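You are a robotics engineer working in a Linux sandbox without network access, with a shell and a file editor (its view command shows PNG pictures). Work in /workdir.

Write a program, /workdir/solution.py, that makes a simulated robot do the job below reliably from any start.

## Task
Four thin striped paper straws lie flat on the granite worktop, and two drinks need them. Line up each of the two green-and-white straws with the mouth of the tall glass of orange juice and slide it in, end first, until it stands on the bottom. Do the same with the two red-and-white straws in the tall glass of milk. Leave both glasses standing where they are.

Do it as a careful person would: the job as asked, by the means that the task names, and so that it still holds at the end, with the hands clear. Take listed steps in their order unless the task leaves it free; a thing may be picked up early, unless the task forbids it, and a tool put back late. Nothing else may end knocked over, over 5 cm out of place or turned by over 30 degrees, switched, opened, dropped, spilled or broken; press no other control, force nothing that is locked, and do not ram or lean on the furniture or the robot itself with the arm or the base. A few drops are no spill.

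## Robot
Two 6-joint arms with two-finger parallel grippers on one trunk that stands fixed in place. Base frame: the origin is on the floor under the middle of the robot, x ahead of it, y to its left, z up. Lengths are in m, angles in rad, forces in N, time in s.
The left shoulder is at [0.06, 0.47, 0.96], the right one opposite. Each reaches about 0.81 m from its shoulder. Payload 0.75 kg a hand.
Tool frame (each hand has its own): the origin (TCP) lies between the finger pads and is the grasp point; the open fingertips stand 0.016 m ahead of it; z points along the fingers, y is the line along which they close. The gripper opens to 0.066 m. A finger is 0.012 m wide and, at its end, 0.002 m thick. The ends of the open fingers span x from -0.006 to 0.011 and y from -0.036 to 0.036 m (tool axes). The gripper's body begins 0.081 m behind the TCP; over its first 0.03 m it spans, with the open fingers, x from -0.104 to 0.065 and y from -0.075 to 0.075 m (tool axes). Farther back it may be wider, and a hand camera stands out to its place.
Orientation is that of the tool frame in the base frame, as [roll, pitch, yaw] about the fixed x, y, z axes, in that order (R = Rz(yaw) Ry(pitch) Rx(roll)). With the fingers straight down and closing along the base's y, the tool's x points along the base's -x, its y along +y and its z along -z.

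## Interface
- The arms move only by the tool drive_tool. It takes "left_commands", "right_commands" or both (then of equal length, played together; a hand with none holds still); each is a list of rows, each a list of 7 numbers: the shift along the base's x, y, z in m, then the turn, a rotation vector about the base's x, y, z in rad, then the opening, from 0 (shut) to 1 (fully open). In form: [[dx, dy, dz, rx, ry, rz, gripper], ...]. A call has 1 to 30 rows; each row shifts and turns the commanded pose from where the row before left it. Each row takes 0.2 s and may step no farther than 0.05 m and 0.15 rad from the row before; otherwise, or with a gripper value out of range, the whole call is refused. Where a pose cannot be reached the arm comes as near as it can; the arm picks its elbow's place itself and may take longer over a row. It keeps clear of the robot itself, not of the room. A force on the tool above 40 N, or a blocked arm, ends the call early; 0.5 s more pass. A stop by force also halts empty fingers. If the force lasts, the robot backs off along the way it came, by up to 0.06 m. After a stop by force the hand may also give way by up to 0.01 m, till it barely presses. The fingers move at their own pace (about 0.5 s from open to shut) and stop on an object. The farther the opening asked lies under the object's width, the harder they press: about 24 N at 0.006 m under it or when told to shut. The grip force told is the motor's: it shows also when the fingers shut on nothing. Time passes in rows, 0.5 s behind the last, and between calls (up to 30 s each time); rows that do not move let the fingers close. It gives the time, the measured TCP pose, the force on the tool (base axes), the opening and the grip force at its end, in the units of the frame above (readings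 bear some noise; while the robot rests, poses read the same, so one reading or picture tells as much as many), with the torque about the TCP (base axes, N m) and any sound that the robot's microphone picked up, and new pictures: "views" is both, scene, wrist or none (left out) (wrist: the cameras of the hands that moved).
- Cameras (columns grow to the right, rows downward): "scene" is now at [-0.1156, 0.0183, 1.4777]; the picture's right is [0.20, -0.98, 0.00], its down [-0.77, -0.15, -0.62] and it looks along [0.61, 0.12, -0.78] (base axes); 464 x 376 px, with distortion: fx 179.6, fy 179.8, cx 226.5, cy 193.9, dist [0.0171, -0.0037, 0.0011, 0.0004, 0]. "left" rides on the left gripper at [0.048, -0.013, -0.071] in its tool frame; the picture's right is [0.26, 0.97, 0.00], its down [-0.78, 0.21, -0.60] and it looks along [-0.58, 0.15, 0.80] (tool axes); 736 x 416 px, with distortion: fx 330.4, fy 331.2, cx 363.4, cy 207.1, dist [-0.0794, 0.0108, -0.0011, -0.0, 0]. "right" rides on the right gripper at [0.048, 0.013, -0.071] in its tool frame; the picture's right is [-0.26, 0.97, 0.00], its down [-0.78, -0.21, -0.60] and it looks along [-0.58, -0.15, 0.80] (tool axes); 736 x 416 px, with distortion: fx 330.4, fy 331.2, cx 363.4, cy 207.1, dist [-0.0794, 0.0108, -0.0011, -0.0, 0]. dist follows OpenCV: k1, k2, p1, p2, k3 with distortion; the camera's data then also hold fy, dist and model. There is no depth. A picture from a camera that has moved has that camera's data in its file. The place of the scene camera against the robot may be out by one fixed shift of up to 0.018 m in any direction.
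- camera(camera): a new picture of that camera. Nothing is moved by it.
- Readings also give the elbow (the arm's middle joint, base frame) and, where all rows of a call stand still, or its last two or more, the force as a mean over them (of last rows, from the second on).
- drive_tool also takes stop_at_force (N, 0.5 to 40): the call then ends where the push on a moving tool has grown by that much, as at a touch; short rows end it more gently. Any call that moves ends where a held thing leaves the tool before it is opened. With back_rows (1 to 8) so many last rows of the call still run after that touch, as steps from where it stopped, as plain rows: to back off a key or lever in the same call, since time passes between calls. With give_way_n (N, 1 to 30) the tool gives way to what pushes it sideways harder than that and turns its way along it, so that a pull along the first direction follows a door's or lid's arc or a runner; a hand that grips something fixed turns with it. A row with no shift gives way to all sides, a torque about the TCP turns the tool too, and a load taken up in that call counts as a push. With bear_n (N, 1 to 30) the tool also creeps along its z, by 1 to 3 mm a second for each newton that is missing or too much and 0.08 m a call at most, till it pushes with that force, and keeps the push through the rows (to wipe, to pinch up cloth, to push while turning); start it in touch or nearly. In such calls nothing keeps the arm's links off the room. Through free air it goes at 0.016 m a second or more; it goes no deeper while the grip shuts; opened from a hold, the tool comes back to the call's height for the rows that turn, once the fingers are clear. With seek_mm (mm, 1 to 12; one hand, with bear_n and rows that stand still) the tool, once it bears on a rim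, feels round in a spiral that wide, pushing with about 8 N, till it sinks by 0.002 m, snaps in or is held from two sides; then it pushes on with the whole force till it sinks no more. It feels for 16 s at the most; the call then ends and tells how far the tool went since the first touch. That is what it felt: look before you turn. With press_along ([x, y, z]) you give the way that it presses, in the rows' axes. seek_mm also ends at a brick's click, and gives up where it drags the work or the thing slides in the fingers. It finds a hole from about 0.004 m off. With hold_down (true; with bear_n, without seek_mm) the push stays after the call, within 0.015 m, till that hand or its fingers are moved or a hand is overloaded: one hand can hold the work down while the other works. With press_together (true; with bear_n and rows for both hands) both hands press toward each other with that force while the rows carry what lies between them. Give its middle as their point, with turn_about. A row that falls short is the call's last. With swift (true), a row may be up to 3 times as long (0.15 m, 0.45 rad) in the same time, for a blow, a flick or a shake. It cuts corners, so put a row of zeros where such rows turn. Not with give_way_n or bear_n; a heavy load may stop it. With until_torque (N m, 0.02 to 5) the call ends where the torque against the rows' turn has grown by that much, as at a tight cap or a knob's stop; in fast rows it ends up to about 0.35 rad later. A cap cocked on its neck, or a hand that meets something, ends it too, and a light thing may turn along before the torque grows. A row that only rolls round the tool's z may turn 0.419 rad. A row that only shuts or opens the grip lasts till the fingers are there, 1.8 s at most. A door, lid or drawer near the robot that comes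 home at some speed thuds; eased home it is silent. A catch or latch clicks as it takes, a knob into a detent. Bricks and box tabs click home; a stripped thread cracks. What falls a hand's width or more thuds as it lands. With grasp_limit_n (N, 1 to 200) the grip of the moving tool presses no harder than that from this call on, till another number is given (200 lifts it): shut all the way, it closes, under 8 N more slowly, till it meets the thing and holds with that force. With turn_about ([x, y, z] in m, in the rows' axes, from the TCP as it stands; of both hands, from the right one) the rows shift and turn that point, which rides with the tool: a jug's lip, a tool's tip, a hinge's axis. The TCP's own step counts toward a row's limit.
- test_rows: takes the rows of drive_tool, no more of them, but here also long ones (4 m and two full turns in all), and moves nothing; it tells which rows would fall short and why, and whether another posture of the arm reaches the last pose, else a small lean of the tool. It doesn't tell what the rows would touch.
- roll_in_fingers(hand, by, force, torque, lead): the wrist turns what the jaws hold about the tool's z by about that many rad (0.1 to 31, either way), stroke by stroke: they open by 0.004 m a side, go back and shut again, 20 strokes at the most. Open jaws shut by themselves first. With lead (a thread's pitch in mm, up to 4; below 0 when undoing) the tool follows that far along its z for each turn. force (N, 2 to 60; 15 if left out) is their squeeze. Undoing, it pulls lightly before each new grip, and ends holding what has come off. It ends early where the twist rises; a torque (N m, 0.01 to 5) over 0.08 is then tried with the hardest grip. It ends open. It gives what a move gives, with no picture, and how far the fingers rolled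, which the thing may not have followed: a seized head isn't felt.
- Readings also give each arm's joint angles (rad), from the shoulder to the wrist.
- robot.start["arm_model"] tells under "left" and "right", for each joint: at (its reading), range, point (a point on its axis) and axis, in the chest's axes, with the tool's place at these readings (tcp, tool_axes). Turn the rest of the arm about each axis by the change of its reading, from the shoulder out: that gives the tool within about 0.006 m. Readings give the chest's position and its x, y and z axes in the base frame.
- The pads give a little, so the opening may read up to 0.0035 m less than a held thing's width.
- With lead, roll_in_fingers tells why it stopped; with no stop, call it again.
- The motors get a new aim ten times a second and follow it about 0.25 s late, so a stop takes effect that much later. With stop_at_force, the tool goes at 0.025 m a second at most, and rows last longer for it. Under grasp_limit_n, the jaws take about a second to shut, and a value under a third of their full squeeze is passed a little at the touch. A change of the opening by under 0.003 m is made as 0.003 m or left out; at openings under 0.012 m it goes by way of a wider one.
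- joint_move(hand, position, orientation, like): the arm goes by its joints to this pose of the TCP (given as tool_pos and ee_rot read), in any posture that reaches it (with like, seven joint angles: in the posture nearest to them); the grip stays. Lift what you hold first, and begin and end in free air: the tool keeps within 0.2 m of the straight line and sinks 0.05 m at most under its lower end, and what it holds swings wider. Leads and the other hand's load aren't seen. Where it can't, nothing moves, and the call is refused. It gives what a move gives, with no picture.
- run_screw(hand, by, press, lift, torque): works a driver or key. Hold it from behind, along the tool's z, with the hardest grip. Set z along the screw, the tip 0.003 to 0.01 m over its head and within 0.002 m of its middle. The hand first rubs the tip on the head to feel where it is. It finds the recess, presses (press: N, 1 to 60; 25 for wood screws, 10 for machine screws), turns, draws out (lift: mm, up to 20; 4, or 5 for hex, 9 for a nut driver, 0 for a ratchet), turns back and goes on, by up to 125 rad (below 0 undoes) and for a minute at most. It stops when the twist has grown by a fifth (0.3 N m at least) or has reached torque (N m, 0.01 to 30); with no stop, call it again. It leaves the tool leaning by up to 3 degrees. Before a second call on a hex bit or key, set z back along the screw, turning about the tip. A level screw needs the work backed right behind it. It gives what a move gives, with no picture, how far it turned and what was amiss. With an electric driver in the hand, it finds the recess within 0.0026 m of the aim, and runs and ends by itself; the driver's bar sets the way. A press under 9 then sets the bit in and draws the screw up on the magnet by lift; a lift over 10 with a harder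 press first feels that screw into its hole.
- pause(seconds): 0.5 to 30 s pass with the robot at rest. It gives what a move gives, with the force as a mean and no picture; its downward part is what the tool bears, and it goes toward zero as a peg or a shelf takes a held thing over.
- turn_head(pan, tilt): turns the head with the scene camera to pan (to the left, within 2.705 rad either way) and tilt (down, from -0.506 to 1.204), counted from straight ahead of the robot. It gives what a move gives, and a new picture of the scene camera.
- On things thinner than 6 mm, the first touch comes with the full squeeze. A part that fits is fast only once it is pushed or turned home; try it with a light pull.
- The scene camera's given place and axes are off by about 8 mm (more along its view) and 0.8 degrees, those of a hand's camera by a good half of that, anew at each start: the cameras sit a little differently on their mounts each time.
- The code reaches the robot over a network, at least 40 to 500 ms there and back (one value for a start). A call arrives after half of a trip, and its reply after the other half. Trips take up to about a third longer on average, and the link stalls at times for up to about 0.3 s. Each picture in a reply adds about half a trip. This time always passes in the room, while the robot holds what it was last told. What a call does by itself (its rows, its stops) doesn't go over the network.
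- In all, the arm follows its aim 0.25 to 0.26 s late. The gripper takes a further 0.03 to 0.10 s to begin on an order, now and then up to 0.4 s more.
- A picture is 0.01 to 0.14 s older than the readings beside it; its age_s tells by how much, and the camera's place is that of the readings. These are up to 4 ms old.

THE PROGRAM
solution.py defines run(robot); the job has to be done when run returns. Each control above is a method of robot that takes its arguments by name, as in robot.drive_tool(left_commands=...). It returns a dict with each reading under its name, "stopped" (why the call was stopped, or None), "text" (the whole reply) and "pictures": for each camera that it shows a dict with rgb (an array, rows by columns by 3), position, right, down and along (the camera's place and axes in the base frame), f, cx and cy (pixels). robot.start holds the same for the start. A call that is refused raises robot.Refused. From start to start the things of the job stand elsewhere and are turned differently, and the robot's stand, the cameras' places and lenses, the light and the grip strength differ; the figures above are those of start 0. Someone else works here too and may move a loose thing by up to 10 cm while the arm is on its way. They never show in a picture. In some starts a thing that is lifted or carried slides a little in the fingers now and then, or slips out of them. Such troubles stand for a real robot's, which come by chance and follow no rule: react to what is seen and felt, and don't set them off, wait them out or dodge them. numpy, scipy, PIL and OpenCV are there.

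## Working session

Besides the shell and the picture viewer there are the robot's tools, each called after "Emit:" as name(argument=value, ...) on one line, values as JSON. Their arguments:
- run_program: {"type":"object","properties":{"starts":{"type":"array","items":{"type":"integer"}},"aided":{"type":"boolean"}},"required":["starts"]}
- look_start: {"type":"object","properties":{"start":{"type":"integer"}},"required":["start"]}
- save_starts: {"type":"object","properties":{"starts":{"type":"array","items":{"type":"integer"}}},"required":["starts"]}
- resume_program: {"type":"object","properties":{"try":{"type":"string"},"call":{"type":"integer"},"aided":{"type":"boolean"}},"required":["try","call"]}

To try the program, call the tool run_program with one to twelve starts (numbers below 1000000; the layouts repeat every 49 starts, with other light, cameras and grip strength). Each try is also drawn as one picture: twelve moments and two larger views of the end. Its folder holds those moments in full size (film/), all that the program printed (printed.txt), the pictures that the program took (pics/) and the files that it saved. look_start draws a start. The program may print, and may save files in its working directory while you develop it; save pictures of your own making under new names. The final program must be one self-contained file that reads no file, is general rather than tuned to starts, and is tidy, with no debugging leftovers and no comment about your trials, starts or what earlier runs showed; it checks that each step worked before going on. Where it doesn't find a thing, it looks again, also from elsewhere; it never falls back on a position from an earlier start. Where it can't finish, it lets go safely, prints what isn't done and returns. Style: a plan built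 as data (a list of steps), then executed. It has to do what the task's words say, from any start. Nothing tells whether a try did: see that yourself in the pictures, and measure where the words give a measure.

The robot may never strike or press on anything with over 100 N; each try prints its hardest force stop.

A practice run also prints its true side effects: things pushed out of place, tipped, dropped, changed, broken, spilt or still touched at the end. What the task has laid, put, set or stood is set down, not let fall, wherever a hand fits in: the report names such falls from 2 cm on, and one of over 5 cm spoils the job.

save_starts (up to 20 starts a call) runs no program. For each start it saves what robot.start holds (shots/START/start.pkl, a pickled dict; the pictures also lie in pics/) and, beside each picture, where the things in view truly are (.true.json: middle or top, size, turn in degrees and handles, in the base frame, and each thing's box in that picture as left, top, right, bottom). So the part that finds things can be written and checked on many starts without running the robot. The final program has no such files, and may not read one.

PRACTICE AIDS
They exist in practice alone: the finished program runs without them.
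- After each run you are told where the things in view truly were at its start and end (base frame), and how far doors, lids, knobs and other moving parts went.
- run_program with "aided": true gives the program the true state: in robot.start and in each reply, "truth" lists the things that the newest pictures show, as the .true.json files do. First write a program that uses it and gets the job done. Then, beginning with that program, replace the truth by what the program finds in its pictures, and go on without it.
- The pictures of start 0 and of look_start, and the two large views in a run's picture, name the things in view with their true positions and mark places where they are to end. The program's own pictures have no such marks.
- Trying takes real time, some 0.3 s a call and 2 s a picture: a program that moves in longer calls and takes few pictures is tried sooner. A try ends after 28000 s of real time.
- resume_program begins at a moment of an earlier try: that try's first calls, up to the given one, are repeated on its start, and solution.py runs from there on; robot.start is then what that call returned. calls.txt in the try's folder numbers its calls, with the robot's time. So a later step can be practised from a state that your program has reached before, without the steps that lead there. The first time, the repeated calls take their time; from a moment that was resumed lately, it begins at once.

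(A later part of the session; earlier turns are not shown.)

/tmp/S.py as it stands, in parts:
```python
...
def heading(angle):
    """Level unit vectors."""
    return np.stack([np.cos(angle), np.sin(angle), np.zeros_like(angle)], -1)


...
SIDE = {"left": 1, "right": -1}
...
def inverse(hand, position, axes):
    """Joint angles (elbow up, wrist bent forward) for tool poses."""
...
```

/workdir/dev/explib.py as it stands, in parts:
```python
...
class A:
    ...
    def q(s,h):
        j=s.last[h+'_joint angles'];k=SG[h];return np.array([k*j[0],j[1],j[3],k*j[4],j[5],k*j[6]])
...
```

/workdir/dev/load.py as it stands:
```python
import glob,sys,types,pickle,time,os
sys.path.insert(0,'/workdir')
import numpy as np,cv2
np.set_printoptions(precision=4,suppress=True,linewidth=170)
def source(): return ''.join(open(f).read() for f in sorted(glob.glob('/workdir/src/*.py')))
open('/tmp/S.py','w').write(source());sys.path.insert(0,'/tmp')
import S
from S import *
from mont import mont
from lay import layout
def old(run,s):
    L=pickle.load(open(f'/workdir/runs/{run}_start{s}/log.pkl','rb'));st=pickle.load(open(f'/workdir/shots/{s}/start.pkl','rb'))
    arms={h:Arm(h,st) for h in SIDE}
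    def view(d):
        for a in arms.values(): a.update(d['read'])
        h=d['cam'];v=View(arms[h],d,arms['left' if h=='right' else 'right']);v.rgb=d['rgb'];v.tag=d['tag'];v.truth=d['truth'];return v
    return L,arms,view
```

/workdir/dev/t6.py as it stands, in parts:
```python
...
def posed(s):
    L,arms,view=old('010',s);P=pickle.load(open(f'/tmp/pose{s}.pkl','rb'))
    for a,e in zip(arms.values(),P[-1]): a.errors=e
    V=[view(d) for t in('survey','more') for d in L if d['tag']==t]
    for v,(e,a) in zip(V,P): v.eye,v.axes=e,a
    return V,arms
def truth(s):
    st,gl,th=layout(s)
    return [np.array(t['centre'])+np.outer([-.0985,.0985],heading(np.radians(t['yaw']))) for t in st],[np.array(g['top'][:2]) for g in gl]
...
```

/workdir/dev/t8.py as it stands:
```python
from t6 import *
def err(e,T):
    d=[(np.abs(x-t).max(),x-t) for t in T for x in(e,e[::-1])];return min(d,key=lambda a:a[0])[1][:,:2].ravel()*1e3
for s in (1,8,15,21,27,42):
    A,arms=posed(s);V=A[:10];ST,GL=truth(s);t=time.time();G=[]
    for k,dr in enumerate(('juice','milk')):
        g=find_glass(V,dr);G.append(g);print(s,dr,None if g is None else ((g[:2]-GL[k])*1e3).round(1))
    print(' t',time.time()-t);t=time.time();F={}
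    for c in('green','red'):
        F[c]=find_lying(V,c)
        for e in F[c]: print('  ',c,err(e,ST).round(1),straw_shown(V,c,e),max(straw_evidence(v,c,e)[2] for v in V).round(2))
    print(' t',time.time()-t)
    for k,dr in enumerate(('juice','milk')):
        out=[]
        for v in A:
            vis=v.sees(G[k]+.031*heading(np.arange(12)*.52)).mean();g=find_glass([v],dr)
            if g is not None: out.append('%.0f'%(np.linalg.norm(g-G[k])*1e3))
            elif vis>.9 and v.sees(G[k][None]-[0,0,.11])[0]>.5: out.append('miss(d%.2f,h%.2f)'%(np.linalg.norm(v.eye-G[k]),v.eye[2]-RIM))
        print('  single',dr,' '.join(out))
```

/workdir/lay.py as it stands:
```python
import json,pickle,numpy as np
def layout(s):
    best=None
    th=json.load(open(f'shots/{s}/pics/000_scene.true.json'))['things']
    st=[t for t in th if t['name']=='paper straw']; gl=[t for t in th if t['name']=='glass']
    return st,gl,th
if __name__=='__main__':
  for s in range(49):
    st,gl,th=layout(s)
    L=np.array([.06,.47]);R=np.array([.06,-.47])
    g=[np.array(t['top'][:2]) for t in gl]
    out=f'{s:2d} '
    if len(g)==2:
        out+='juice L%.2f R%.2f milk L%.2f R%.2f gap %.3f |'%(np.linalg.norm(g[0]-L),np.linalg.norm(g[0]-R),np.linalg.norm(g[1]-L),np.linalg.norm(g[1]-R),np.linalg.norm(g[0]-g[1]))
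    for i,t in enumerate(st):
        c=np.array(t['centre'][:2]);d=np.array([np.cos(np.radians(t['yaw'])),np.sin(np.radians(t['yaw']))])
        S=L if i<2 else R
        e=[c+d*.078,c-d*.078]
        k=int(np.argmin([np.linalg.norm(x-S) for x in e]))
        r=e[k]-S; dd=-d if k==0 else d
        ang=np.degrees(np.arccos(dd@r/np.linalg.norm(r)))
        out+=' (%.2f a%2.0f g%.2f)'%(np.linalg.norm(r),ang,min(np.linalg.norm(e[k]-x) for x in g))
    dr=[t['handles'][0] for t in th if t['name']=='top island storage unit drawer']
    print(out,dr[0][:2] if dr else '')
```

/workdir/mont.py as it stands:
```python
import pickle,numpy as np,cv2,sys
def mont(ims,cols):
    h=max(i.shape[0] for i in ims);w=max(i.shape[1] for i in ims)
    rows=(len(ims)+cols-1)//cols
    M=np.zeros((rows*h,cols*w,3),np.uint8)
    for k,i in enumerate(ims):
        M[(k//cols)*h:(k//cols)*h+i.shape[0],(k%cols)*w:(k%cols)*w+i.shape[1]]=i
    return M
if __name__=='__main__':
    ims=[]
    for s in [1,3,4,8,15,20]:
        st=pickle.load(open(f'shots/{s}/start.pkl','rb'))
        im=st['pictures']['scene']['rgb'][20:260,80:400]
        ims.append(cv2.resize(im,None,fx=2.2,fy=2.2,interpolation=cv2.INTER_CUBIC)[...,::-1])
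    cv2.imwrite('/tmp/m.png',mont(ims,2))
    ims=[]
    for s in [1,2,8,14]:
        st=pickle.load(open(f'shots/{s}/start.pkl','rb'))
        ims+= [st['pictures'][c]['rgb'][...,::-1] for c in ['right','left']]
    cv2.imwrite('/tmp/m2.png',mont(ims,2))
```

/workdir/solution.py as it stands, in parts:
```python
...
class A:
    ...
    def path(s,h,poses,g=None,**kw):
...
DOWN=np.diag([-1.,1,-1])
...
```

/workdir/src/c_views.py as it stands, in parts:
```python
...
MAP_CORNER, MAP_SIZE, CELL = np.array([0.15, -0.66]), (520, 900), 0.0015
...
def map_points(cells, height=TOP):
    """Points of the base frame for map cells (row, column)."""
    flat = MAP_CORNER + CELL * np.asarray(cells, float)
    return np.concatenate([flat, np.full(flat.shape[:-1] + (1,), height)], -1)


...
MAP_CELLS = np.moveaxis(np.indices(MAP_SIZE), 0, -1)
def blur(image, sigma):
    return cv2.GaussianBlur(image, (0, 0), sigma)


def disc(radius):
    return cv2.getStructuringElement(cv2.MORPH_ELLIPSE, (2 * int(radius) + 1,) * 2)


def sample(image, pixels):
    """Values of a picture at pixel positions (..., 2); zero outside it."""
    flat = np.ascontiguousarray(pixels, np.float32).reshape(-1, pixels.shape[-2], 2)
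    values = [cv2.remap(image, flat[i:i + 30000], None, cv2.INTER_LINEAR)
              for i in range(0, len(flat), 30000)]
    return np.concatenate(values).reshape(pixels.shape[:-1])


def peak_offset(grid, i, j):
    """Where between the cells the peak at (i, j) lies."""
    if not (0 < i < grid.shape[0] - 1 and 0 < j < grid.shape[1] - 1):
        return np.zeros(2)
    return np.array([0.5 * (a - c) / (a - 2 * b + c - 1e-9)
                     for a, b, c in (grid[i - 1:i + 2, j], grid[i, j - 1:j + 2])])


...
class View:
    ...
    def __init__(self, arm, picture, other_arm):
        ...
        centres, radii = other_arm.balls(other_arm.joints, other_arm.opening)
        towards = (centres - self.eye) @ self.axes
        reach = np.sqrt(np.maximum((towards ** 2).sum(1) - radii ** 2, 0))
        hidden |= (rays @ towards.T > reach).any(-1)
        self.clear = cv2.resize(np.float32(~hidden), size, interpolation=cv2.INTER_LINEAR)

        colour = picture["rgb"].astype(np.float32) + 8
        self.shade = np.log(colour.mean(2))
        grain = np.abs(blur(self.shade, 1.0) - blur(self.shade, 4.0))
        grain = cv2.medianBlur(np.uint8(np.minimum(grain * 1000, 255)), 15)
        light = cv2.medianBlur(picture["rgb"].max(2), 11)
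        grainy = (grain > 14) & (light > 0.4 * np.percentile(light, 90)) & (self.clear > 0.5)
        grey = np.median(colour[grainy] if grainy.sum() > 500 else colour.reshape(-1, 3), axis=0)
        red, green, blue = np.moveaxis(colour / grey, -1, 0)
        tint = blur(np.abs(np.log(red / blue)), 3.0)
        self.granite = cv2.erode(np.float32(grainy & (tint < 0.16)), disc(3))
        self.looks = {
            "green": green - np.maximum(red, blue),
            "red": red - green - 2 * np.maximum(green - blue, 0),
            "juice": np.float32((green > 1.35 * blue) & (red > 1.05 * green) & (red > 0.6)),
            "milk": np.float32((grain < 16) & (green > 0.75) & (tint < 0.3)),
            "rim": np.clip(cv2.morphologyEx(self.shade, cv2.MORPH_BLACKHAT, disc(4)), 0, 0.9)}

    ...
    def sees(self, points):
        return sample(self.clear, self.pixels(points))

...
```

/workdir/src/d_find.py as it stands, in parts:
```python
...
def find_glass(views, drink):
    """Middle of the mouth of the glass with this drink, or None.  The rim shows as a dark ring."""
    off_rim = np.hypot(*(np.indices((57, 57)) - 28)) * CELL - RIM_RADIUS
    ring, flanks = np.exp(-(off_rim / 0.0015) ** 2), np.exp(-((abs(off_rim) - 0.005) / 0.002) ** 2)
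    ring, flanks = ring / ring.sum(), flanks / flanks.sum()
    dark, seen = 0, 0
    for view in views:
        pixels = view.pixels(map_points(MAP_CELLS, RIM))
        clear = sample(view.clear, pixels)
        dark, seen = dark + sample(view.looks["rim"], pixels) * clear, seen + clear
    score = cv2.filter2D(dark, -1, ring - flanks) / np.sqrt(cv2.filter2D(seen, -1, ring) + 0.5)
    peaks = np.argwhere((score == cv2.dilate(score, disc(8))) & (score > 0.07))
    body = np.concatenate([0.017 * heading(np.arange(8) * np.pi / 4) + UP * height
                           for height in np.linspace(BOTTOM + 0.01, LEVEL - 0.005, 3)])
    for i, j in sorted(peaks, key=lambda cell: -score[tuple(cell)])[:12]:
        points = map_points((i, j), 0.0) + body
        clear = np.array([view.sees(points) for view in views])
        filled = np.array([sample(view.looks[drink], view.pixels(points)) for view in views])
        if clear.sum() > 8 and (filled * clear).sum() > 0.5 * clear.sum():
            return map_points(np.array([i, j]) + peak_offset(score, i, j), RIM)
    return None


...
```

View /tmp/m2.png

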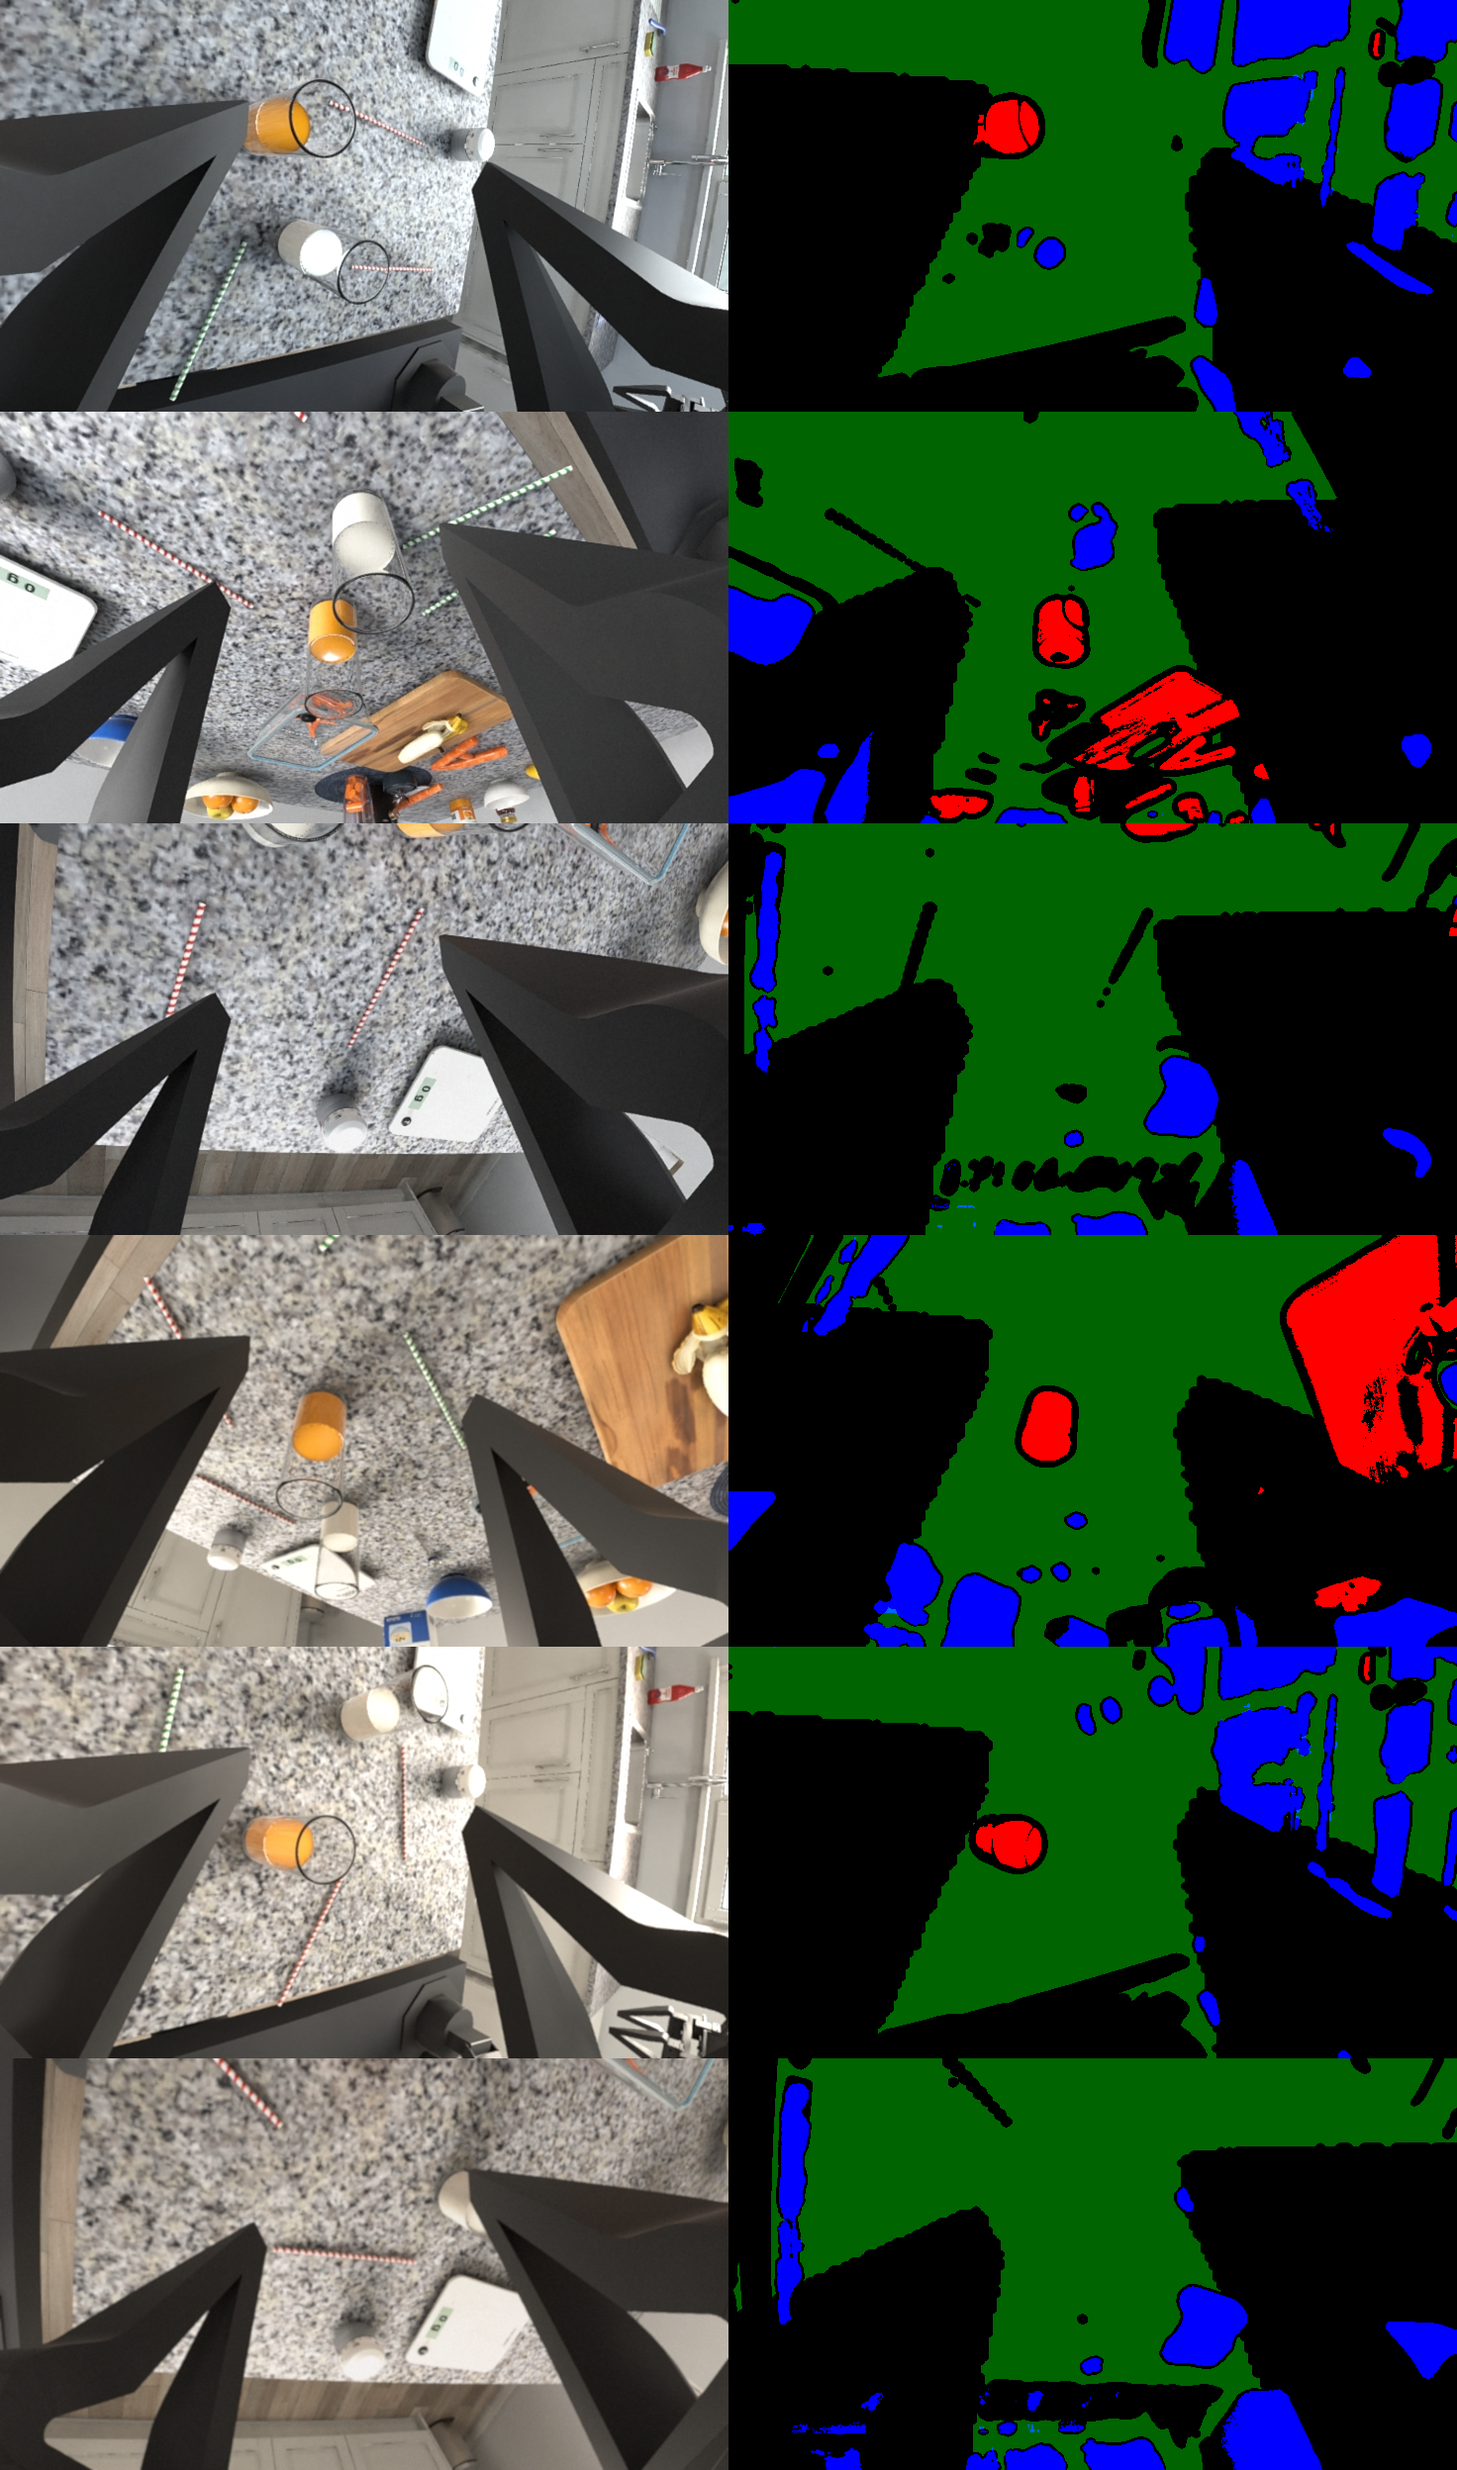

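```bash
cd /workdir; python - <<'EOF'
s=open('src/c_views.py').read()
old=s[s.index("        grain = np.abs(blur(self.shade, 1.0)"):s.index("        light = cv2")]
new='''        grain, speckle = (roughness(self.shade, *scale) for scale in ((1.0, 4.0, 15), (0.8, 1.6, 7)))
'''
s=s.replace(old,new).replace('''np.float32((grain < 16) & (green > 0.75) & (tint < 0.3))''','''np.float32((speckle < 8) & (green > 0.7) & (tint < 0.3))''')
s=s.replace('''def peak_offset''','''def roughness(shade, fine, coarse, window):
    """Local median of the detail between two scales, in thousandths."""
    detail = np.abs(blur(shade, fine) - blur(shade, coarse))
    return cv2.medianBlur(np.uint8(np.minimum(detail * 1000, 255)), window)


def peak_offset''')
open('src/c_views.py','w').write(s)
EOF
cat > dev/t10.py <<'EOF'
from t6 import *
def peaks(views):
    off_rim = np.hypot(*(np.indices((57, 57)) - 28)) * CELL - RIM_RADIUS
    ring, flanks = np.exp(-(off_rim / 0.0015) ** 2), np.exp(-((abs(off_rim) - 0.005) / 0.002) ** 2)
    ring, flanks = ring / ring.sum(), flanks / flanks.sum()
    dark, seen = 0, 0
    for view in views:
        pixels = view.pixels(map_points(MAP_CELLS, RIM))
        clear = sample(view.clear, pixels)
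        dark, seen = dark + sample(view.looks["rim"], pixels) * clear, seen + clear
    score = cv2.filter2D(dark, -1, ring - flanks) / np.sqrt(cv2.filter2D(seen, -1, ring) + 0.5)
    P = np.argwhere((score == cv2.dilate(score, disc(8))) & (score > 0.02))
    body = np.concatenate([0.017 * heading(np.arange(8) * np.pi / 4) + UP * height for height in np.linspace(BOTTOM + 0.01, LEVEL - 0.005, 3)])
    out=[]
    for i, j in sorted(P, key=lambda cell: -score[tuple(cell)])[:40]:
        points = map_points((i, j), 0.0) + body
        clear = np.array([view.sees(points) for view in views])
        f=[(np.array([sample(view.looks[d], view.pixels(points)) for view in views])*clear).sum()/(clear.sum()+1e-6) for d in('juice','milk')]
        out.append((map_points((i,j))[:2],score[i,j],f,clear.sum()))
    return out
for s in (1,8,15,21,27,42):
    A,arms=posed(s);V=A[:10];ST,GL=truth(s)
    print(s,' | '.join('%s %.2f j%.2f m%.2f'%('T' if min(np.linalg.norm(p-g) for g in GL)<.012 else 'f',sc,*f) for p,sc,f,c in peaks(V)[:5]))
    T=[];F=[]
    for v in A:
        for p,sc,f,c in peaks([v]):
            d=[np.linalg.norm(p-g) for g in GL];k=np.argmin(d)
            if d[k]<.009 and c>8: T.append((sc,f[k]))
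            elif d[k]<.13 and c>8 and f[k]>.4: F.append((sc,f[k],d[k]))
    print('  true',' '.join('%.2f/%.1f'%t for t in sorted(T)));print('  false',' '.join('%.2f/%.1f/%.3f'%t for t in sorted(F)[-5:]))
EOF
python dev/t10.py
```

```text
1 T 0.63 j0.98 m0.00 | T 0.52 j0.00 m0.73 | f 0.13 j0.00 m0.00 | f 0.11 j0.18 m0.01 | f 0.11 j0.40 m0.00
  true 0.10/0.7 0.14/0.8 0.17/1.0 0.18/0.7 0.18/0.9 0.27/1.0 0.28/1.0 0.29/0.9 0.30/1.0 0.31/0.6 0.31/1.0 0.32/1.0 0.33/0.9 0.33/0.7 0.34/1.0 0.35/0.9 0.35/1.0 0.35/0.9 0.36/0.8 0.36/1.0 0.38/0.9 0.39/0.8
  false 0.06/0.8/0.035 0.06/0.6/0.026 0.06/0.8/0.038 0.06/0.6/0.036 0.06/0.5/0.052
8 T 0.65 j0.00 m0.71 | T 0.58 j0.90 m0.00 | f 0.11 j0.00 m0.03 | f 0.09 j0.01 m0.00 | f 0.09 j0.01 m0.00
  true 0.13/0.7 0.19/0.9 0.21/1.0 0.21/0.7 0.22/0.7 0.24/1.0 0.24/0.9 0.24/1.0 0.25/0.9 0.25/0.9 0.28/0.8 0.28/1.0 0.28/1.0 0.29/0.9 0.29/1.0 0.30/0.7 0.30/0.6 0.30/1.0 0.32/0.7 0.33/1.0 0.33/0.4 0.34/0.8 0.34/0.8 0.36/0.7 0.37/0.7
  false 0.06/0.6/0.073 0.06/0.4/0.031 0.06/0.6/0.014 0.07/0.9/0.032 0.07/0.5/0.028
15 T 0.39 j1.00 m0.00 | T 0.26 j0.00 m0.82 | f 0.09 j0.00 m0.00 | f 0.07 j0.09 m0.04 | f 0.07 j0.00 m0.01
  true 0.12/0.9 0.13/0.8 0.14/0.9 0.14/0.7 0.15/1.0 0.15/0.7 0.15/0.9 0.16/0.7 0.16/0.7 0.17/0.7 0.17/0.9 0.17/1.0 0.18/0.8 0.18/1.0 0.20/0.8 0.21/0.9 0.22/1.0 0.22/0.7 0.26/1.0 0.31/1.0 0.33/0.9
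  false 0.06/0.5/0.030 0.06/0.5/0.022 0.08/0.5/0.021 0.09/0.4/0.049 0.10/0.9/0.010
21 T 0.46 j0.00 m0.77 | T 0.32 j0.96 m0.02 | f 0.09 j0.10 m0.00 | f 0.09 j0.00 m0.00 | f 0.09 j0.07 m0.00
  true 0.06/0.9 0.09/1.0 0.11/1.0 0.12/0.8 0.15/1.0 0.15/0.7 0.15/1.0 0.16/0.7 0.17/0.7 0.17/1.0 0.18/1.0 0.19/1.0 0.19/1.0 0.20/0.9 0.20/1.0 0.25/0.7 0.26/0.9 0.28/1.0 0.29/1.0 0.30/0.9 0.34/0.6
  false 0.06/0.5/0.039 0.09/0.5/0.068 0.11/1.0/0.010 0.12/1.0/0.012 0.13/0.8/0.011
27 T 0.58 j0.85 m0.02 | T 0.55 j0.00 m0.65 | f 0.12 j0.08 m0.02 | f 0.10 j0.00 m0.08 | f 0.10 j0.00 m0.00
  true 0.12/0.9 0.15/1.0 0.16/1.0 0.16/1.0 0.18/1.0 0.19/0.9 0.22/0.8 0.23/0.7 0.24/0.6 0.25/1.0 0.25/0.7 0.26/0.6 0.29/0.8 0.29/0.6 0.33/0.5 0.34/0.5 0.35/0.6 0.35/1.0 0.36/0.7 0.37/0.9
  false 0.05/0.6/0.062 0.05/0.6/0.051 0.05/0.5/0.026 0.06/0.6/0.026 0.07/0.4/0.046
42 T 0.65 j0.96 m0.01 | T 0.51 j0.00 m0.84 | f 0.09 j0.03 m0.03 | f 0.09 j0.03 m0.00 | f 0.09 j0.00 m0.01
  true 0.12/0.8 0.12/1.0 0.14/1.0 0.14/0.8 0.15/1.0 0.15/0.6 0.19/1.0 0.20/0.7 0.20/1.0 0.20/0.8 0.24/1.0 0.24/1.0 0.24/1.0 0.26/1.0 0.27/0.7 0.28/1.0 0.29/1.0 0.30/1.0 0.30/0.9 0.31/1.0 0.31/1.0 0.31/1.0 0.33/0.9 0.34/1.0 0.35/0.9 0.36/0.9
  false 0.07/0.5/0.021 0.08/0.6/0.032 0.08/0.6/0.034 0.08/0.6/0.030 0.09/1.0/0.015
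```

```bash
cd /workdir; python - <<'EOF'
s=open('src/d_find.py').read()
s=s.replace("(score > 0.07))","(score > 0.11))").replace("> 0.5 * clear.sum()","> 0.35 * clear.sum()")
open('src/d_find.py','w').write(s)
EOF
python dev/t8.py 2>&1 | cut -c1-200; python - <<'EOF'
import re,numpy as np
np.set_printoptions(precision=3,suppress=True,linewidth=170)
for s in (1,8,15,27):
    T=open(f'/workdir/runs/010_start{s}/printed.txt').read()
    R=[(np.array(a.split(),float),np.array(b.split(),float)) for a,b in re.findall(r'q want \[(.*?)\] got \[(.*?)\]',T)]
    for name,Q in (('L',R[2:19]),('R',R[19:])):
        W=np.array([q[0] for q in Q]);G=np.array([q[1] for q in Q]);d=np.diff(W,axis=0);e=(G-W)[1:]
        print(s,name,' '.join('| %5.0f±%2.0f %5.0f±%2.0f'%(1e3*e[d[:,j]>.08,j].mean(),1e3*e[d[:,j]>.08,j].std(),1e3*e[d[:,j]<-.08,j].mean(),1e3*e[d[:,j]<-.08,j].std()) for j in range(6)))
    if s==8:
        for a,b,c in zip(W[1:],d,e): print(a,b,(c*1e3).round(0))
EOF
```

```text
1 juice [-1.4  2.9]
1 milk [0.1 3. ]
 t 0.4462282657623291
   green [-5.   4.9 -5.9  2.6] (np.float64(0.9545454545454546), np.float64(0.045454545454545456)) 0.92
   green [ 0.   2.2 -0.1  1.5] (np.float64(1.0), np.float64(0.0)) 0.94
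   red [-0.5  6.2  0.3  6.1] (np.float64(1.0), np.float64(0.0)) 0.93
   red [1.3 4.3 0.  4.3] (np.float64(1.0), np.float64(0.0)) 0.9
 t 1.3570032119750977
  single juice 1 1 1 3 1 1 1 1 1 1 2 1 1 1 2
  single milk 2 1 570 1 501 1 1 2
8 juice [-3.5  3.1]
8 milk [-1.4  2.9]
 t 0.3958859443664551
   green [-2.2  1.1 -1.8  0.8] (np.float64(1.0), np.float64(0.0)) 0.94
   green [-3.5  2.1 -2.2  1.9] (np.float64(1.0), np.float64(0.0)) 0.95
   red [-0.6  3.3  0.6  3.6] (np.float64(1.0), np.float64(0.0)) 0.92
   red [ 1.1  1.3 -1.6  2.5] (np.float64(1.0), np.float64(0.0)) 0.94
 t 1.2697491645812988
  single juice 1 1 1 2 1 1 1 1 1 1 1 2 1 1
  single milk 1 1 1 1 1 1 1 1 1 1 1
15 juice [-4.4  2.5]
15 milk [-6.1  3.8]
 t 0.42099905014038086
   green [-3.1  0.6 -2.9  0.6] (np.float64(1.0), np.float64(0.0)) 0.89
   green [-8.5  2.9 -8.7  1.6] (np.float64(1.0), np.float64(0.0)) 0.86
   red [-6.8  3.9 -6.4  4.6] (np.float64(1.0), np.float64(0.0)) 0.89
   red [-4.2  4.3 -4.1  3.4] (np.float64(1.0), np.float64(0.0)) 0.9
 t 1.3672804832458496
  single juice 1 1 2 2 1 1 1 1 2 2
  single milk 2 miss(d0.60,h0.23) 0 2 1 1 2 2 4 3 1 1
21 juice [1.2 6.7]
21 milk [2.6 4.9]
 t 0.4255807399749756
   green [2.5 3.2 1.8 3.4] (np.float64(1.0), np.float64(0.0)) 0.87
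   green [4.6 5.1 4.6 4.3] (np.float64(1.0), np.float64(0.0)) 0.88
   red [4.3 4.6 3.8 4.6] (np.float64(1.0), np.float64(0.0)) 0.92
   red [4.5 8.6 4.7 7.4] (np.float64(1.0), np.float64(0.0)) 0.92
 t 1.4083006381988525
  single juice 6 5 2 1 1 1 1 2 miss(d0.44,h0.24) 1 2 1 1 448 1
  single milk 2 2 1 0 2 2 2 2
27 juice [5.3 1.8]
27 milk [6.1 2.7]
 t 0.4322352409362793
   green [ 6.  -1.   5.7 -1.1] (np.float64(1.0), np.float64(0.0)) 0.93
   green [10.1  2.1 10.   3.1] (np.float64(1.0), np.float64(0.0)) 0.91
   red [8.2 1.  8.7 1.1] (np.float64(1.0), np.float64(0.0)) 0.91
   red [9.8 2.6 9.2 2.6] (np.float64(1.0), np.float64(0.0)) 0.93
 t 1.1917715072631836
  single juice 511 1 0 2 2 500 1 1 2 2 2
  single milk 1 1 514 2 2 0 1 1 2 1 2
42 juice [-3.9 -0.2]
42 milk [-2.6  0.4]
 t 0.4061465263366699
   green [-0.9 -1.2 -1.5  0.4] (np.float64(1.0), np.float64(0.0)) 0.92
   green [-3.3 -1.6 -3.2 -0.8] (np.float64(1.0), np.float64(0.0)) 0.93
   red [ 1.3  2.   1.2 -0.7] (np.float64(1.0), np.float64(0.0)) 0.94
   red [ 2.5  1.2  2.5 -0.5] (np.float64(1.0), np.float64(0.0)) 0.92
 t 1.2627568244934082
  single juice 522 1 1 1 0 2 3 2 498 1 0 0 0 1 1 1 1 1 2 1
  single milk 3 1 1 0 2 1 2Traceback (most recent call last):
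  File "<stdin>", line 8, in <module>
  File "<stdin>", line 8, in <genexpr>
IndexError: too many indices for array: array is 1-dimensional, but 2 were indexed
```

```bash
cd /workdir; head -c 900 runs/010_start1/printed.txt; echo; head -12 runs/010_start1/calls.txt | cut -c1-200; python - <<'EOF'
import sys,pickle;sys.path.insert(0,'dev')
from load import *
exec(open('solution.py').read().split('def run')[0],g:={})
for s in (1,8,15,27):
    L=pickle.load(open(f'/workdir/runs/010_start{s}/log.pkl','rb'))
    for h in SIDE:
        P=[g['pose'](h,*x) for x in g['SURVEY']+[(.33,.3,1.17,0,.3)]+g['MORE']]
        W=np.array([inverse(h,np.array(p),R) for p,R in P]);d=np.diff(W,axis=0);d=np.delete(d,4,0);W=np.delete(W,5,0)[1:]
        G=np.array([inverse(h,np.array(l['read'][h+'_tool_pos']),Rotation.from_euler('xyz',l['read'][h+'_ee_rot']).as_matrix()) for l in L if l['cam']==h])[1:]
        e=G-W
        print(s,h[0],' '.join('| %5.0f±%2.0f %5.0f±%2.0f'%(1e3*e[d[:,j]>.08,j].mean(),1e3*e[d[:,j]>.08,j].std(),1e3*e[d[:,j]<-.08,j].mean(),1e3*e[d[:,j]<-.08,j].std()) for j in range(6)))
        if s==8 and h=='left':
            for a,b,c in zip(W,d,e): print(a.round(2),b.round(2),(c*1e3).round(0))
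EOF
```

```text
1 1.0 s drive_tool
2 5.2 s drive_tool
3 6.3 s drive_tool
4 9.5 s drive_tool
5 11.0 s turn_head
6 12.7 s drive_tool
7 13.1 s camera
8 15.3 s drive_tool
9 15.5 s camera
10 20.0 s drive_tool
11 20.2 s camera
12 22.7 s drive_tool
1 l |    -4±10     1± 8 |   -20±11    25± 6 |    19±10    68±45 |    -1±21     6±22 |   -53±45     4±28 |    -5±12     1± 9
1 r |     1± 5     3± 6 |    10±29    33± 7 |   -29±14   -25±46 |    12±54    -1±78 |    18±14    21±25 |    19±34   -23±40
8 l |    -2± 7     0± 7 |     8±28    35±11 |   -28±17   -32±46 |    12±80    -5±52 |    26±19    18±28 |    22±33   -23±40
[-0.82  0.29  0.81  0.    1.89  0.1 ] [-0.41  0.65 -0.69  0.   -0.07  0.45] [ 11.  -7.   2. -17.  17.  -4.]
[-0.27 -0.17  1.36  0.    1.31  2.7 ] [ 0.54 -0.46  0.55  0.   -0.59  2.6 ] [ -6.  50. -56.  10.  60. -11.]
[-0.7   0.39  0.63 -0.    1.27  2.4 ] [-0.42  0.56 -0.73 -0.   -0.04 -0.3 ] [   4.   62. -126.    4.  103.    1.]
[-0.74  0.35  0.65  0.    1.74 -1.7 ] [-0.04 -0.04  0.02  0.    0.47 -4.1 ] [-4. 32. -5. 13.  5.  0.]
[-0.56 -0.11  1.9   0.    1.35 -0.3 ] [ 0.   -0.04  0.62  0.   -0.58 -0.  ] [ 11.  12.  -9. -13.  19.   6.]
[-0.56 -0.11  1.9   0.    1.35  1.5 ] [0.  0.  0.  0.  0.  1.8] [ 12.  10.  -9. -12.  41.   3.]
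[-0.56 -0.11  1.9   0.    1.35 -1.5 ] [ 0.  0.  0.  0.  0. -3.] [-2.  6.  1.  6.  6.  6.]
[-0.57  0.06  1.04  0.    1.74 -0.  ] [-0.01  0.17 -0.86  0.    0.39  1.5 ] [  9.  -4.  -1. -16.  10.   5.]
[-0.93 -0.1   1.72  1.63  0.64  1.49] [-0.35 -0.16  0.68  1.63 -1.1   1.49] [ -6.  31. -28. -68.  24.  68.]
[-0.88  0.27  1.25  1.45  0.44  1.7 ] [ 0.05  0.36 -0.47 -0.18 -0.2   0.21] [-10.   2. -11. -73.  38.  78.]
[-0.86  0.32  1.13  0.69  0.64  2.4 ] [ 0.01  0.05 -0.12 -0.76  0.2   0.69] [-10.  10. -22.   1.  46.  12.]
[-0.69  0.38  0.47  0.    1.69 -0.  ] [ 0.18  0.06 -0.67 -0.69  1.05 -2.4 ] [  8.  37. -73. -20.  44.   9.]
[-0.45 -0.1   1.72 -1.63  0.64 -1.49] [ 0.24 -0.48  1.25 -1.63 -1.05 -1.49] [ -7.  23. -19.  72. -15. -61.]
[-0.6   0.27  1.25 -1.45  0.44 -1.7 ] [-0.16  0.36 -0.47  0.18 -0.2  -0.21] [ -7. -13.   8.  92. -18. -93.]
8 r |    -2± 7     4± 7 |     9±28    34±13 |   -27±21   -28±44 |     8±53   -16±81 |    19±14    21±29 |    23±41   -21±34
15 l |    -2± 7     5± 3 |     8±17    37± 7 |   -27±11   -22±24 |    16±81   -14±67 |    27±29    17±17 |    30±41   -25±43
15 r |    -0± 7     4± 6 |    11±25    37±11 |   -29±17   -29±38 |     9±54   -11±80 |    22±14    20±26 |    23±39   -21±34
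27 l |    -2± 6     3± 7 |     7±25    29±10 |   -23±15   -27±42 |     3±72    -6±46 |    22±20    16±24 |    19±31   -19±31
27 r |    -2± 7     3± 7 |     9±24    36±11 |   -28±19   -33±39 |     7±49    -4±74 |    24±18    20±28 |    20±34   -22±32
```

```bash
cd /workdir; ls runs/010_start1 runs/010_start1/pics | head -30; du -sh runs/010_start1/*; df -h . /tmp; python - <<'EOF'
import sys,pickle;sys.path.insert(0,'dev')
from load import *
exec(open('solution.py').read().split('def run')[0],g:={})
print(g['SURVEY'],g['MORE'])
for x in g['SURVEY']:
    p,R=g['pose']('left',*x);print(inverse('left',np.array(p),R).round(2))
print(inverse('left',np.array([.22,.5,1.2]),DOWN))
L=pickle.load(open('runs/010_start1/log.pkl','rb'))
f=sorted(glob.glob('runs/010_start1/pics/*left*.png'));print(f[:3])
for x in f[:3]: print(np.abs(cv2.imread(x)[...,::-1].astype(int)-L[1]['rgb']).mean())
for s in range(49):
    st=pickle.load(open(f'shots/{s}/start.pkl','rb'))
    if s%4==0: print(s,[(np.round(st[h+'_tool_pos'],2),inverse(h,np.array(st[h+'_tool_pos']),Rotation.from_euler('xyz',st[h+'_ee_rot']).as_matrix()).round(2)) for h in SIDE])
EOF
```

```text
runs/010_start1:
calls.txt
film
film.png
log.pkl
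pics
printed.txt
solution.py

runs/010_start1/pics:
000_left.json
000_left.png
000_right.json
000_right.png
000_scene.json
000_scene.png
006_scene.json
006_scene.png
008_left.json
008_left.png
010_left.json
010_left.png
013_left.json
013_left.png
015_left.json
015_left.png
019_left.json
019_left.png
023_left.json
023_left.png
4.0K	runs/010_start1/calls.txt
2.4M	runs/010_start1/film
1.3M	runs/010_start1/film.png
27M	runs/010_start1/log.pkl
15M	runs/010_start1/pics
0	runs/010_start1/printed.txt
8.0K	runs/010_start1/solution.py
Filesystem      Size  Used Avail Use% Mounted on
/dev/vda        252G  2.0G   80G   3% /
/dev/vda        252G  2.0G   80G   3% /
[(0.27, 0.38, 1.19, 0.05, 0.35), (0.36, 0.15, 1.17, 0.15, -0.1), (0.45, 0.36, 1.22, 0.65, -2.7), (0.5, 0.1, 1.24, 0.85, -2.4), (0.42, 0.14, 1.2, 0.4, 1.7)] [(0.33, 0.3, 1.0, 0, 0.3), (0.33, 0.3, 1.0, 0, -1.5), (0.33, 0.3, 1.0, 0, 1.5), (0.4, 0.25, 1.2, 0.3, 0.0), (0.45, 0.15, 1.25, 1.57, 3.14, 0.4), (0.52, 0.05, 1.25, 1.57, 3.14, 0.3), (0.52, 0.05, 1.19, 1.2, 3.14, 0.3), (0.45, 0.15, 1.25, 0.6, 0, 0), (0.45, 0.15, 1.25, 1.57, 3.14, -0.4), (0.52, 0.05, 1.25, 1.57, 3.14, -0.3)]
[-0.4  -0.37  1.5  -0.    1.96 -0.35]
[-0.82  0.29  0.81  0.    1.89  0.1 ]
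[-0.27 -0.17  1.36  0.    1.31  2.7 ]
[-0.7   0.39  0.63 -0.    1.27  2.4 ]
[-0.74  0.35  0.65  0.    1.74 -1.7 ]
[ 0.1853 -0.5187  1.566   0.      2.0942  0.1853]
['runs/010_start1/pics/000_left.png', 'runs/010_start1/pics/008_left.png', 'runs/010_start1/pics/010_left.png']
27.527182622630992
0.0
29.60773650884894
0 [(array([0.3 , 0.18, 1.1 ]), array([-0.87,  0.08,  1.34,  0.  ,  1.74, -0.87])), (array([ 0.28, -0.09,  1.1 ]), array([1.06, 0.33, 0.99, 0.  , 1.84, 1.06]))]
4 [(array([0.34, 0.7 , 1.09]), array([0.69, 0.05, 1.42, 0.  , 1.71, 0.69])), (array([ 0.27, -0.11,  1.1 ]), array([ 1.04,  0.21,  1.16, -0.  ,  1.78,  1.04]))]
8 [(array([0.26, 0.12, 1.1 ]), array([-1.04,  0.18,  1.21,  0.  ,  1.77, -1.04])), (array([ 0.27, -0.11,  1.13]), array([ 1.05,  0.25,  0.99, -0.  ,  1.91,  1.05]))]
12 [(array([0.31, 0.73, 1.09]), array([0.8 , 0.05, 1.42, 0.  , 1.71, 0.8 ])), (array([ 0.28, -0.07,  1.1 ]), array([ 1.07,  0.4 ,  0.88, -0.  ,  1.87,  1.06]))]
16 [(array([0.26, 0.12, 1.1 ]), array([-1.04,  0.17,  1.22,  0.  ,  1.76, -1.04])), (array([ 0.28, -0.08,  1.1 ]), array([1.06, 0.36, 0.95, 0.  , 1.85, 1.06]))]
20 [(array([0.34, 0.7 , 1.09]), array([ 0.7 ,  0.05,  1.42, -0.  ,  1.71,  0.7 ])), (array([ 0.27, -0.1 ,  1.13]), array([1.05, 0.3 , 0.94, 0.  , 1.92, 1.05]))]
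24 [(array([0.3 , 0.18, 1.1 ]), array([-0.87,  0.07,  1.34, -0.  ,  1.74, -0.87])), (array([ 0.27, -0.1 ,  1.1 ]), array([ 1.05,  0.25,  1.11, -0.  ,  1.79,  1.05]))]
28 [(array([0.3 , 0.18, 1.1 ]), array([-0.87,  0.08,  1.33,  0.  ,  1.74, -0.87])), (array([ 0.27, -0.1 ,  1.1 ]), array([1.05, 0.25, 1.11, 0.  , 1.8 , 1.05]))]
32 [(array([0.31, 0.17, 1.13]), array([-0.87,  0.15,  1.15,  0.  ,  1.85, -0.87])), (array([ 0.27, -0.1 ,  1.1 ]), array([1.05, 0.26, 1.09, 0.  , 1.8 , 1.05]))]
36 [(array([0.27, 0.12, 1.1 ]), array([-1.04,  0.19,  1.18, -0.  ,  1.78, -1.04])), (array([ 0.27, -0.09,  1.13]), array([1.05, 0.34, 0.86, 0.  , 1.95, 1.05]))]
40 [(array([0.27, 0.11, 1.1 ]), array([-1.05,  0.24,  1.12,  0.  ,  1.79, -1.05])), (array([ 0.27, -0.1 ,  1.1 ]), array([ 1.05,  0.26,  1.09, -0.  ,  1.8 ,  1.05]))]
44 [(array([0.31, 0.73, 1.09]), array([0.8 , 0.05, 1.42, 0.  , 1.71, 0.8 ])), (array([ 0.27, -0.11,  1.1 ]), array([ 1.05,  0.23,  1.13, -0.  ,  1.79,  1.04]))]
48 [(array([0.26, 0.13, 1.14]), array([-1.04,  0.17,  1.1 ,  0.  ,  1.89, -1.04])), (array([ 0.28, -0.08,  1.13]), array([ 1.06,  0.43,  0.74, -0.  ,  1.99,  1.06]))]
```

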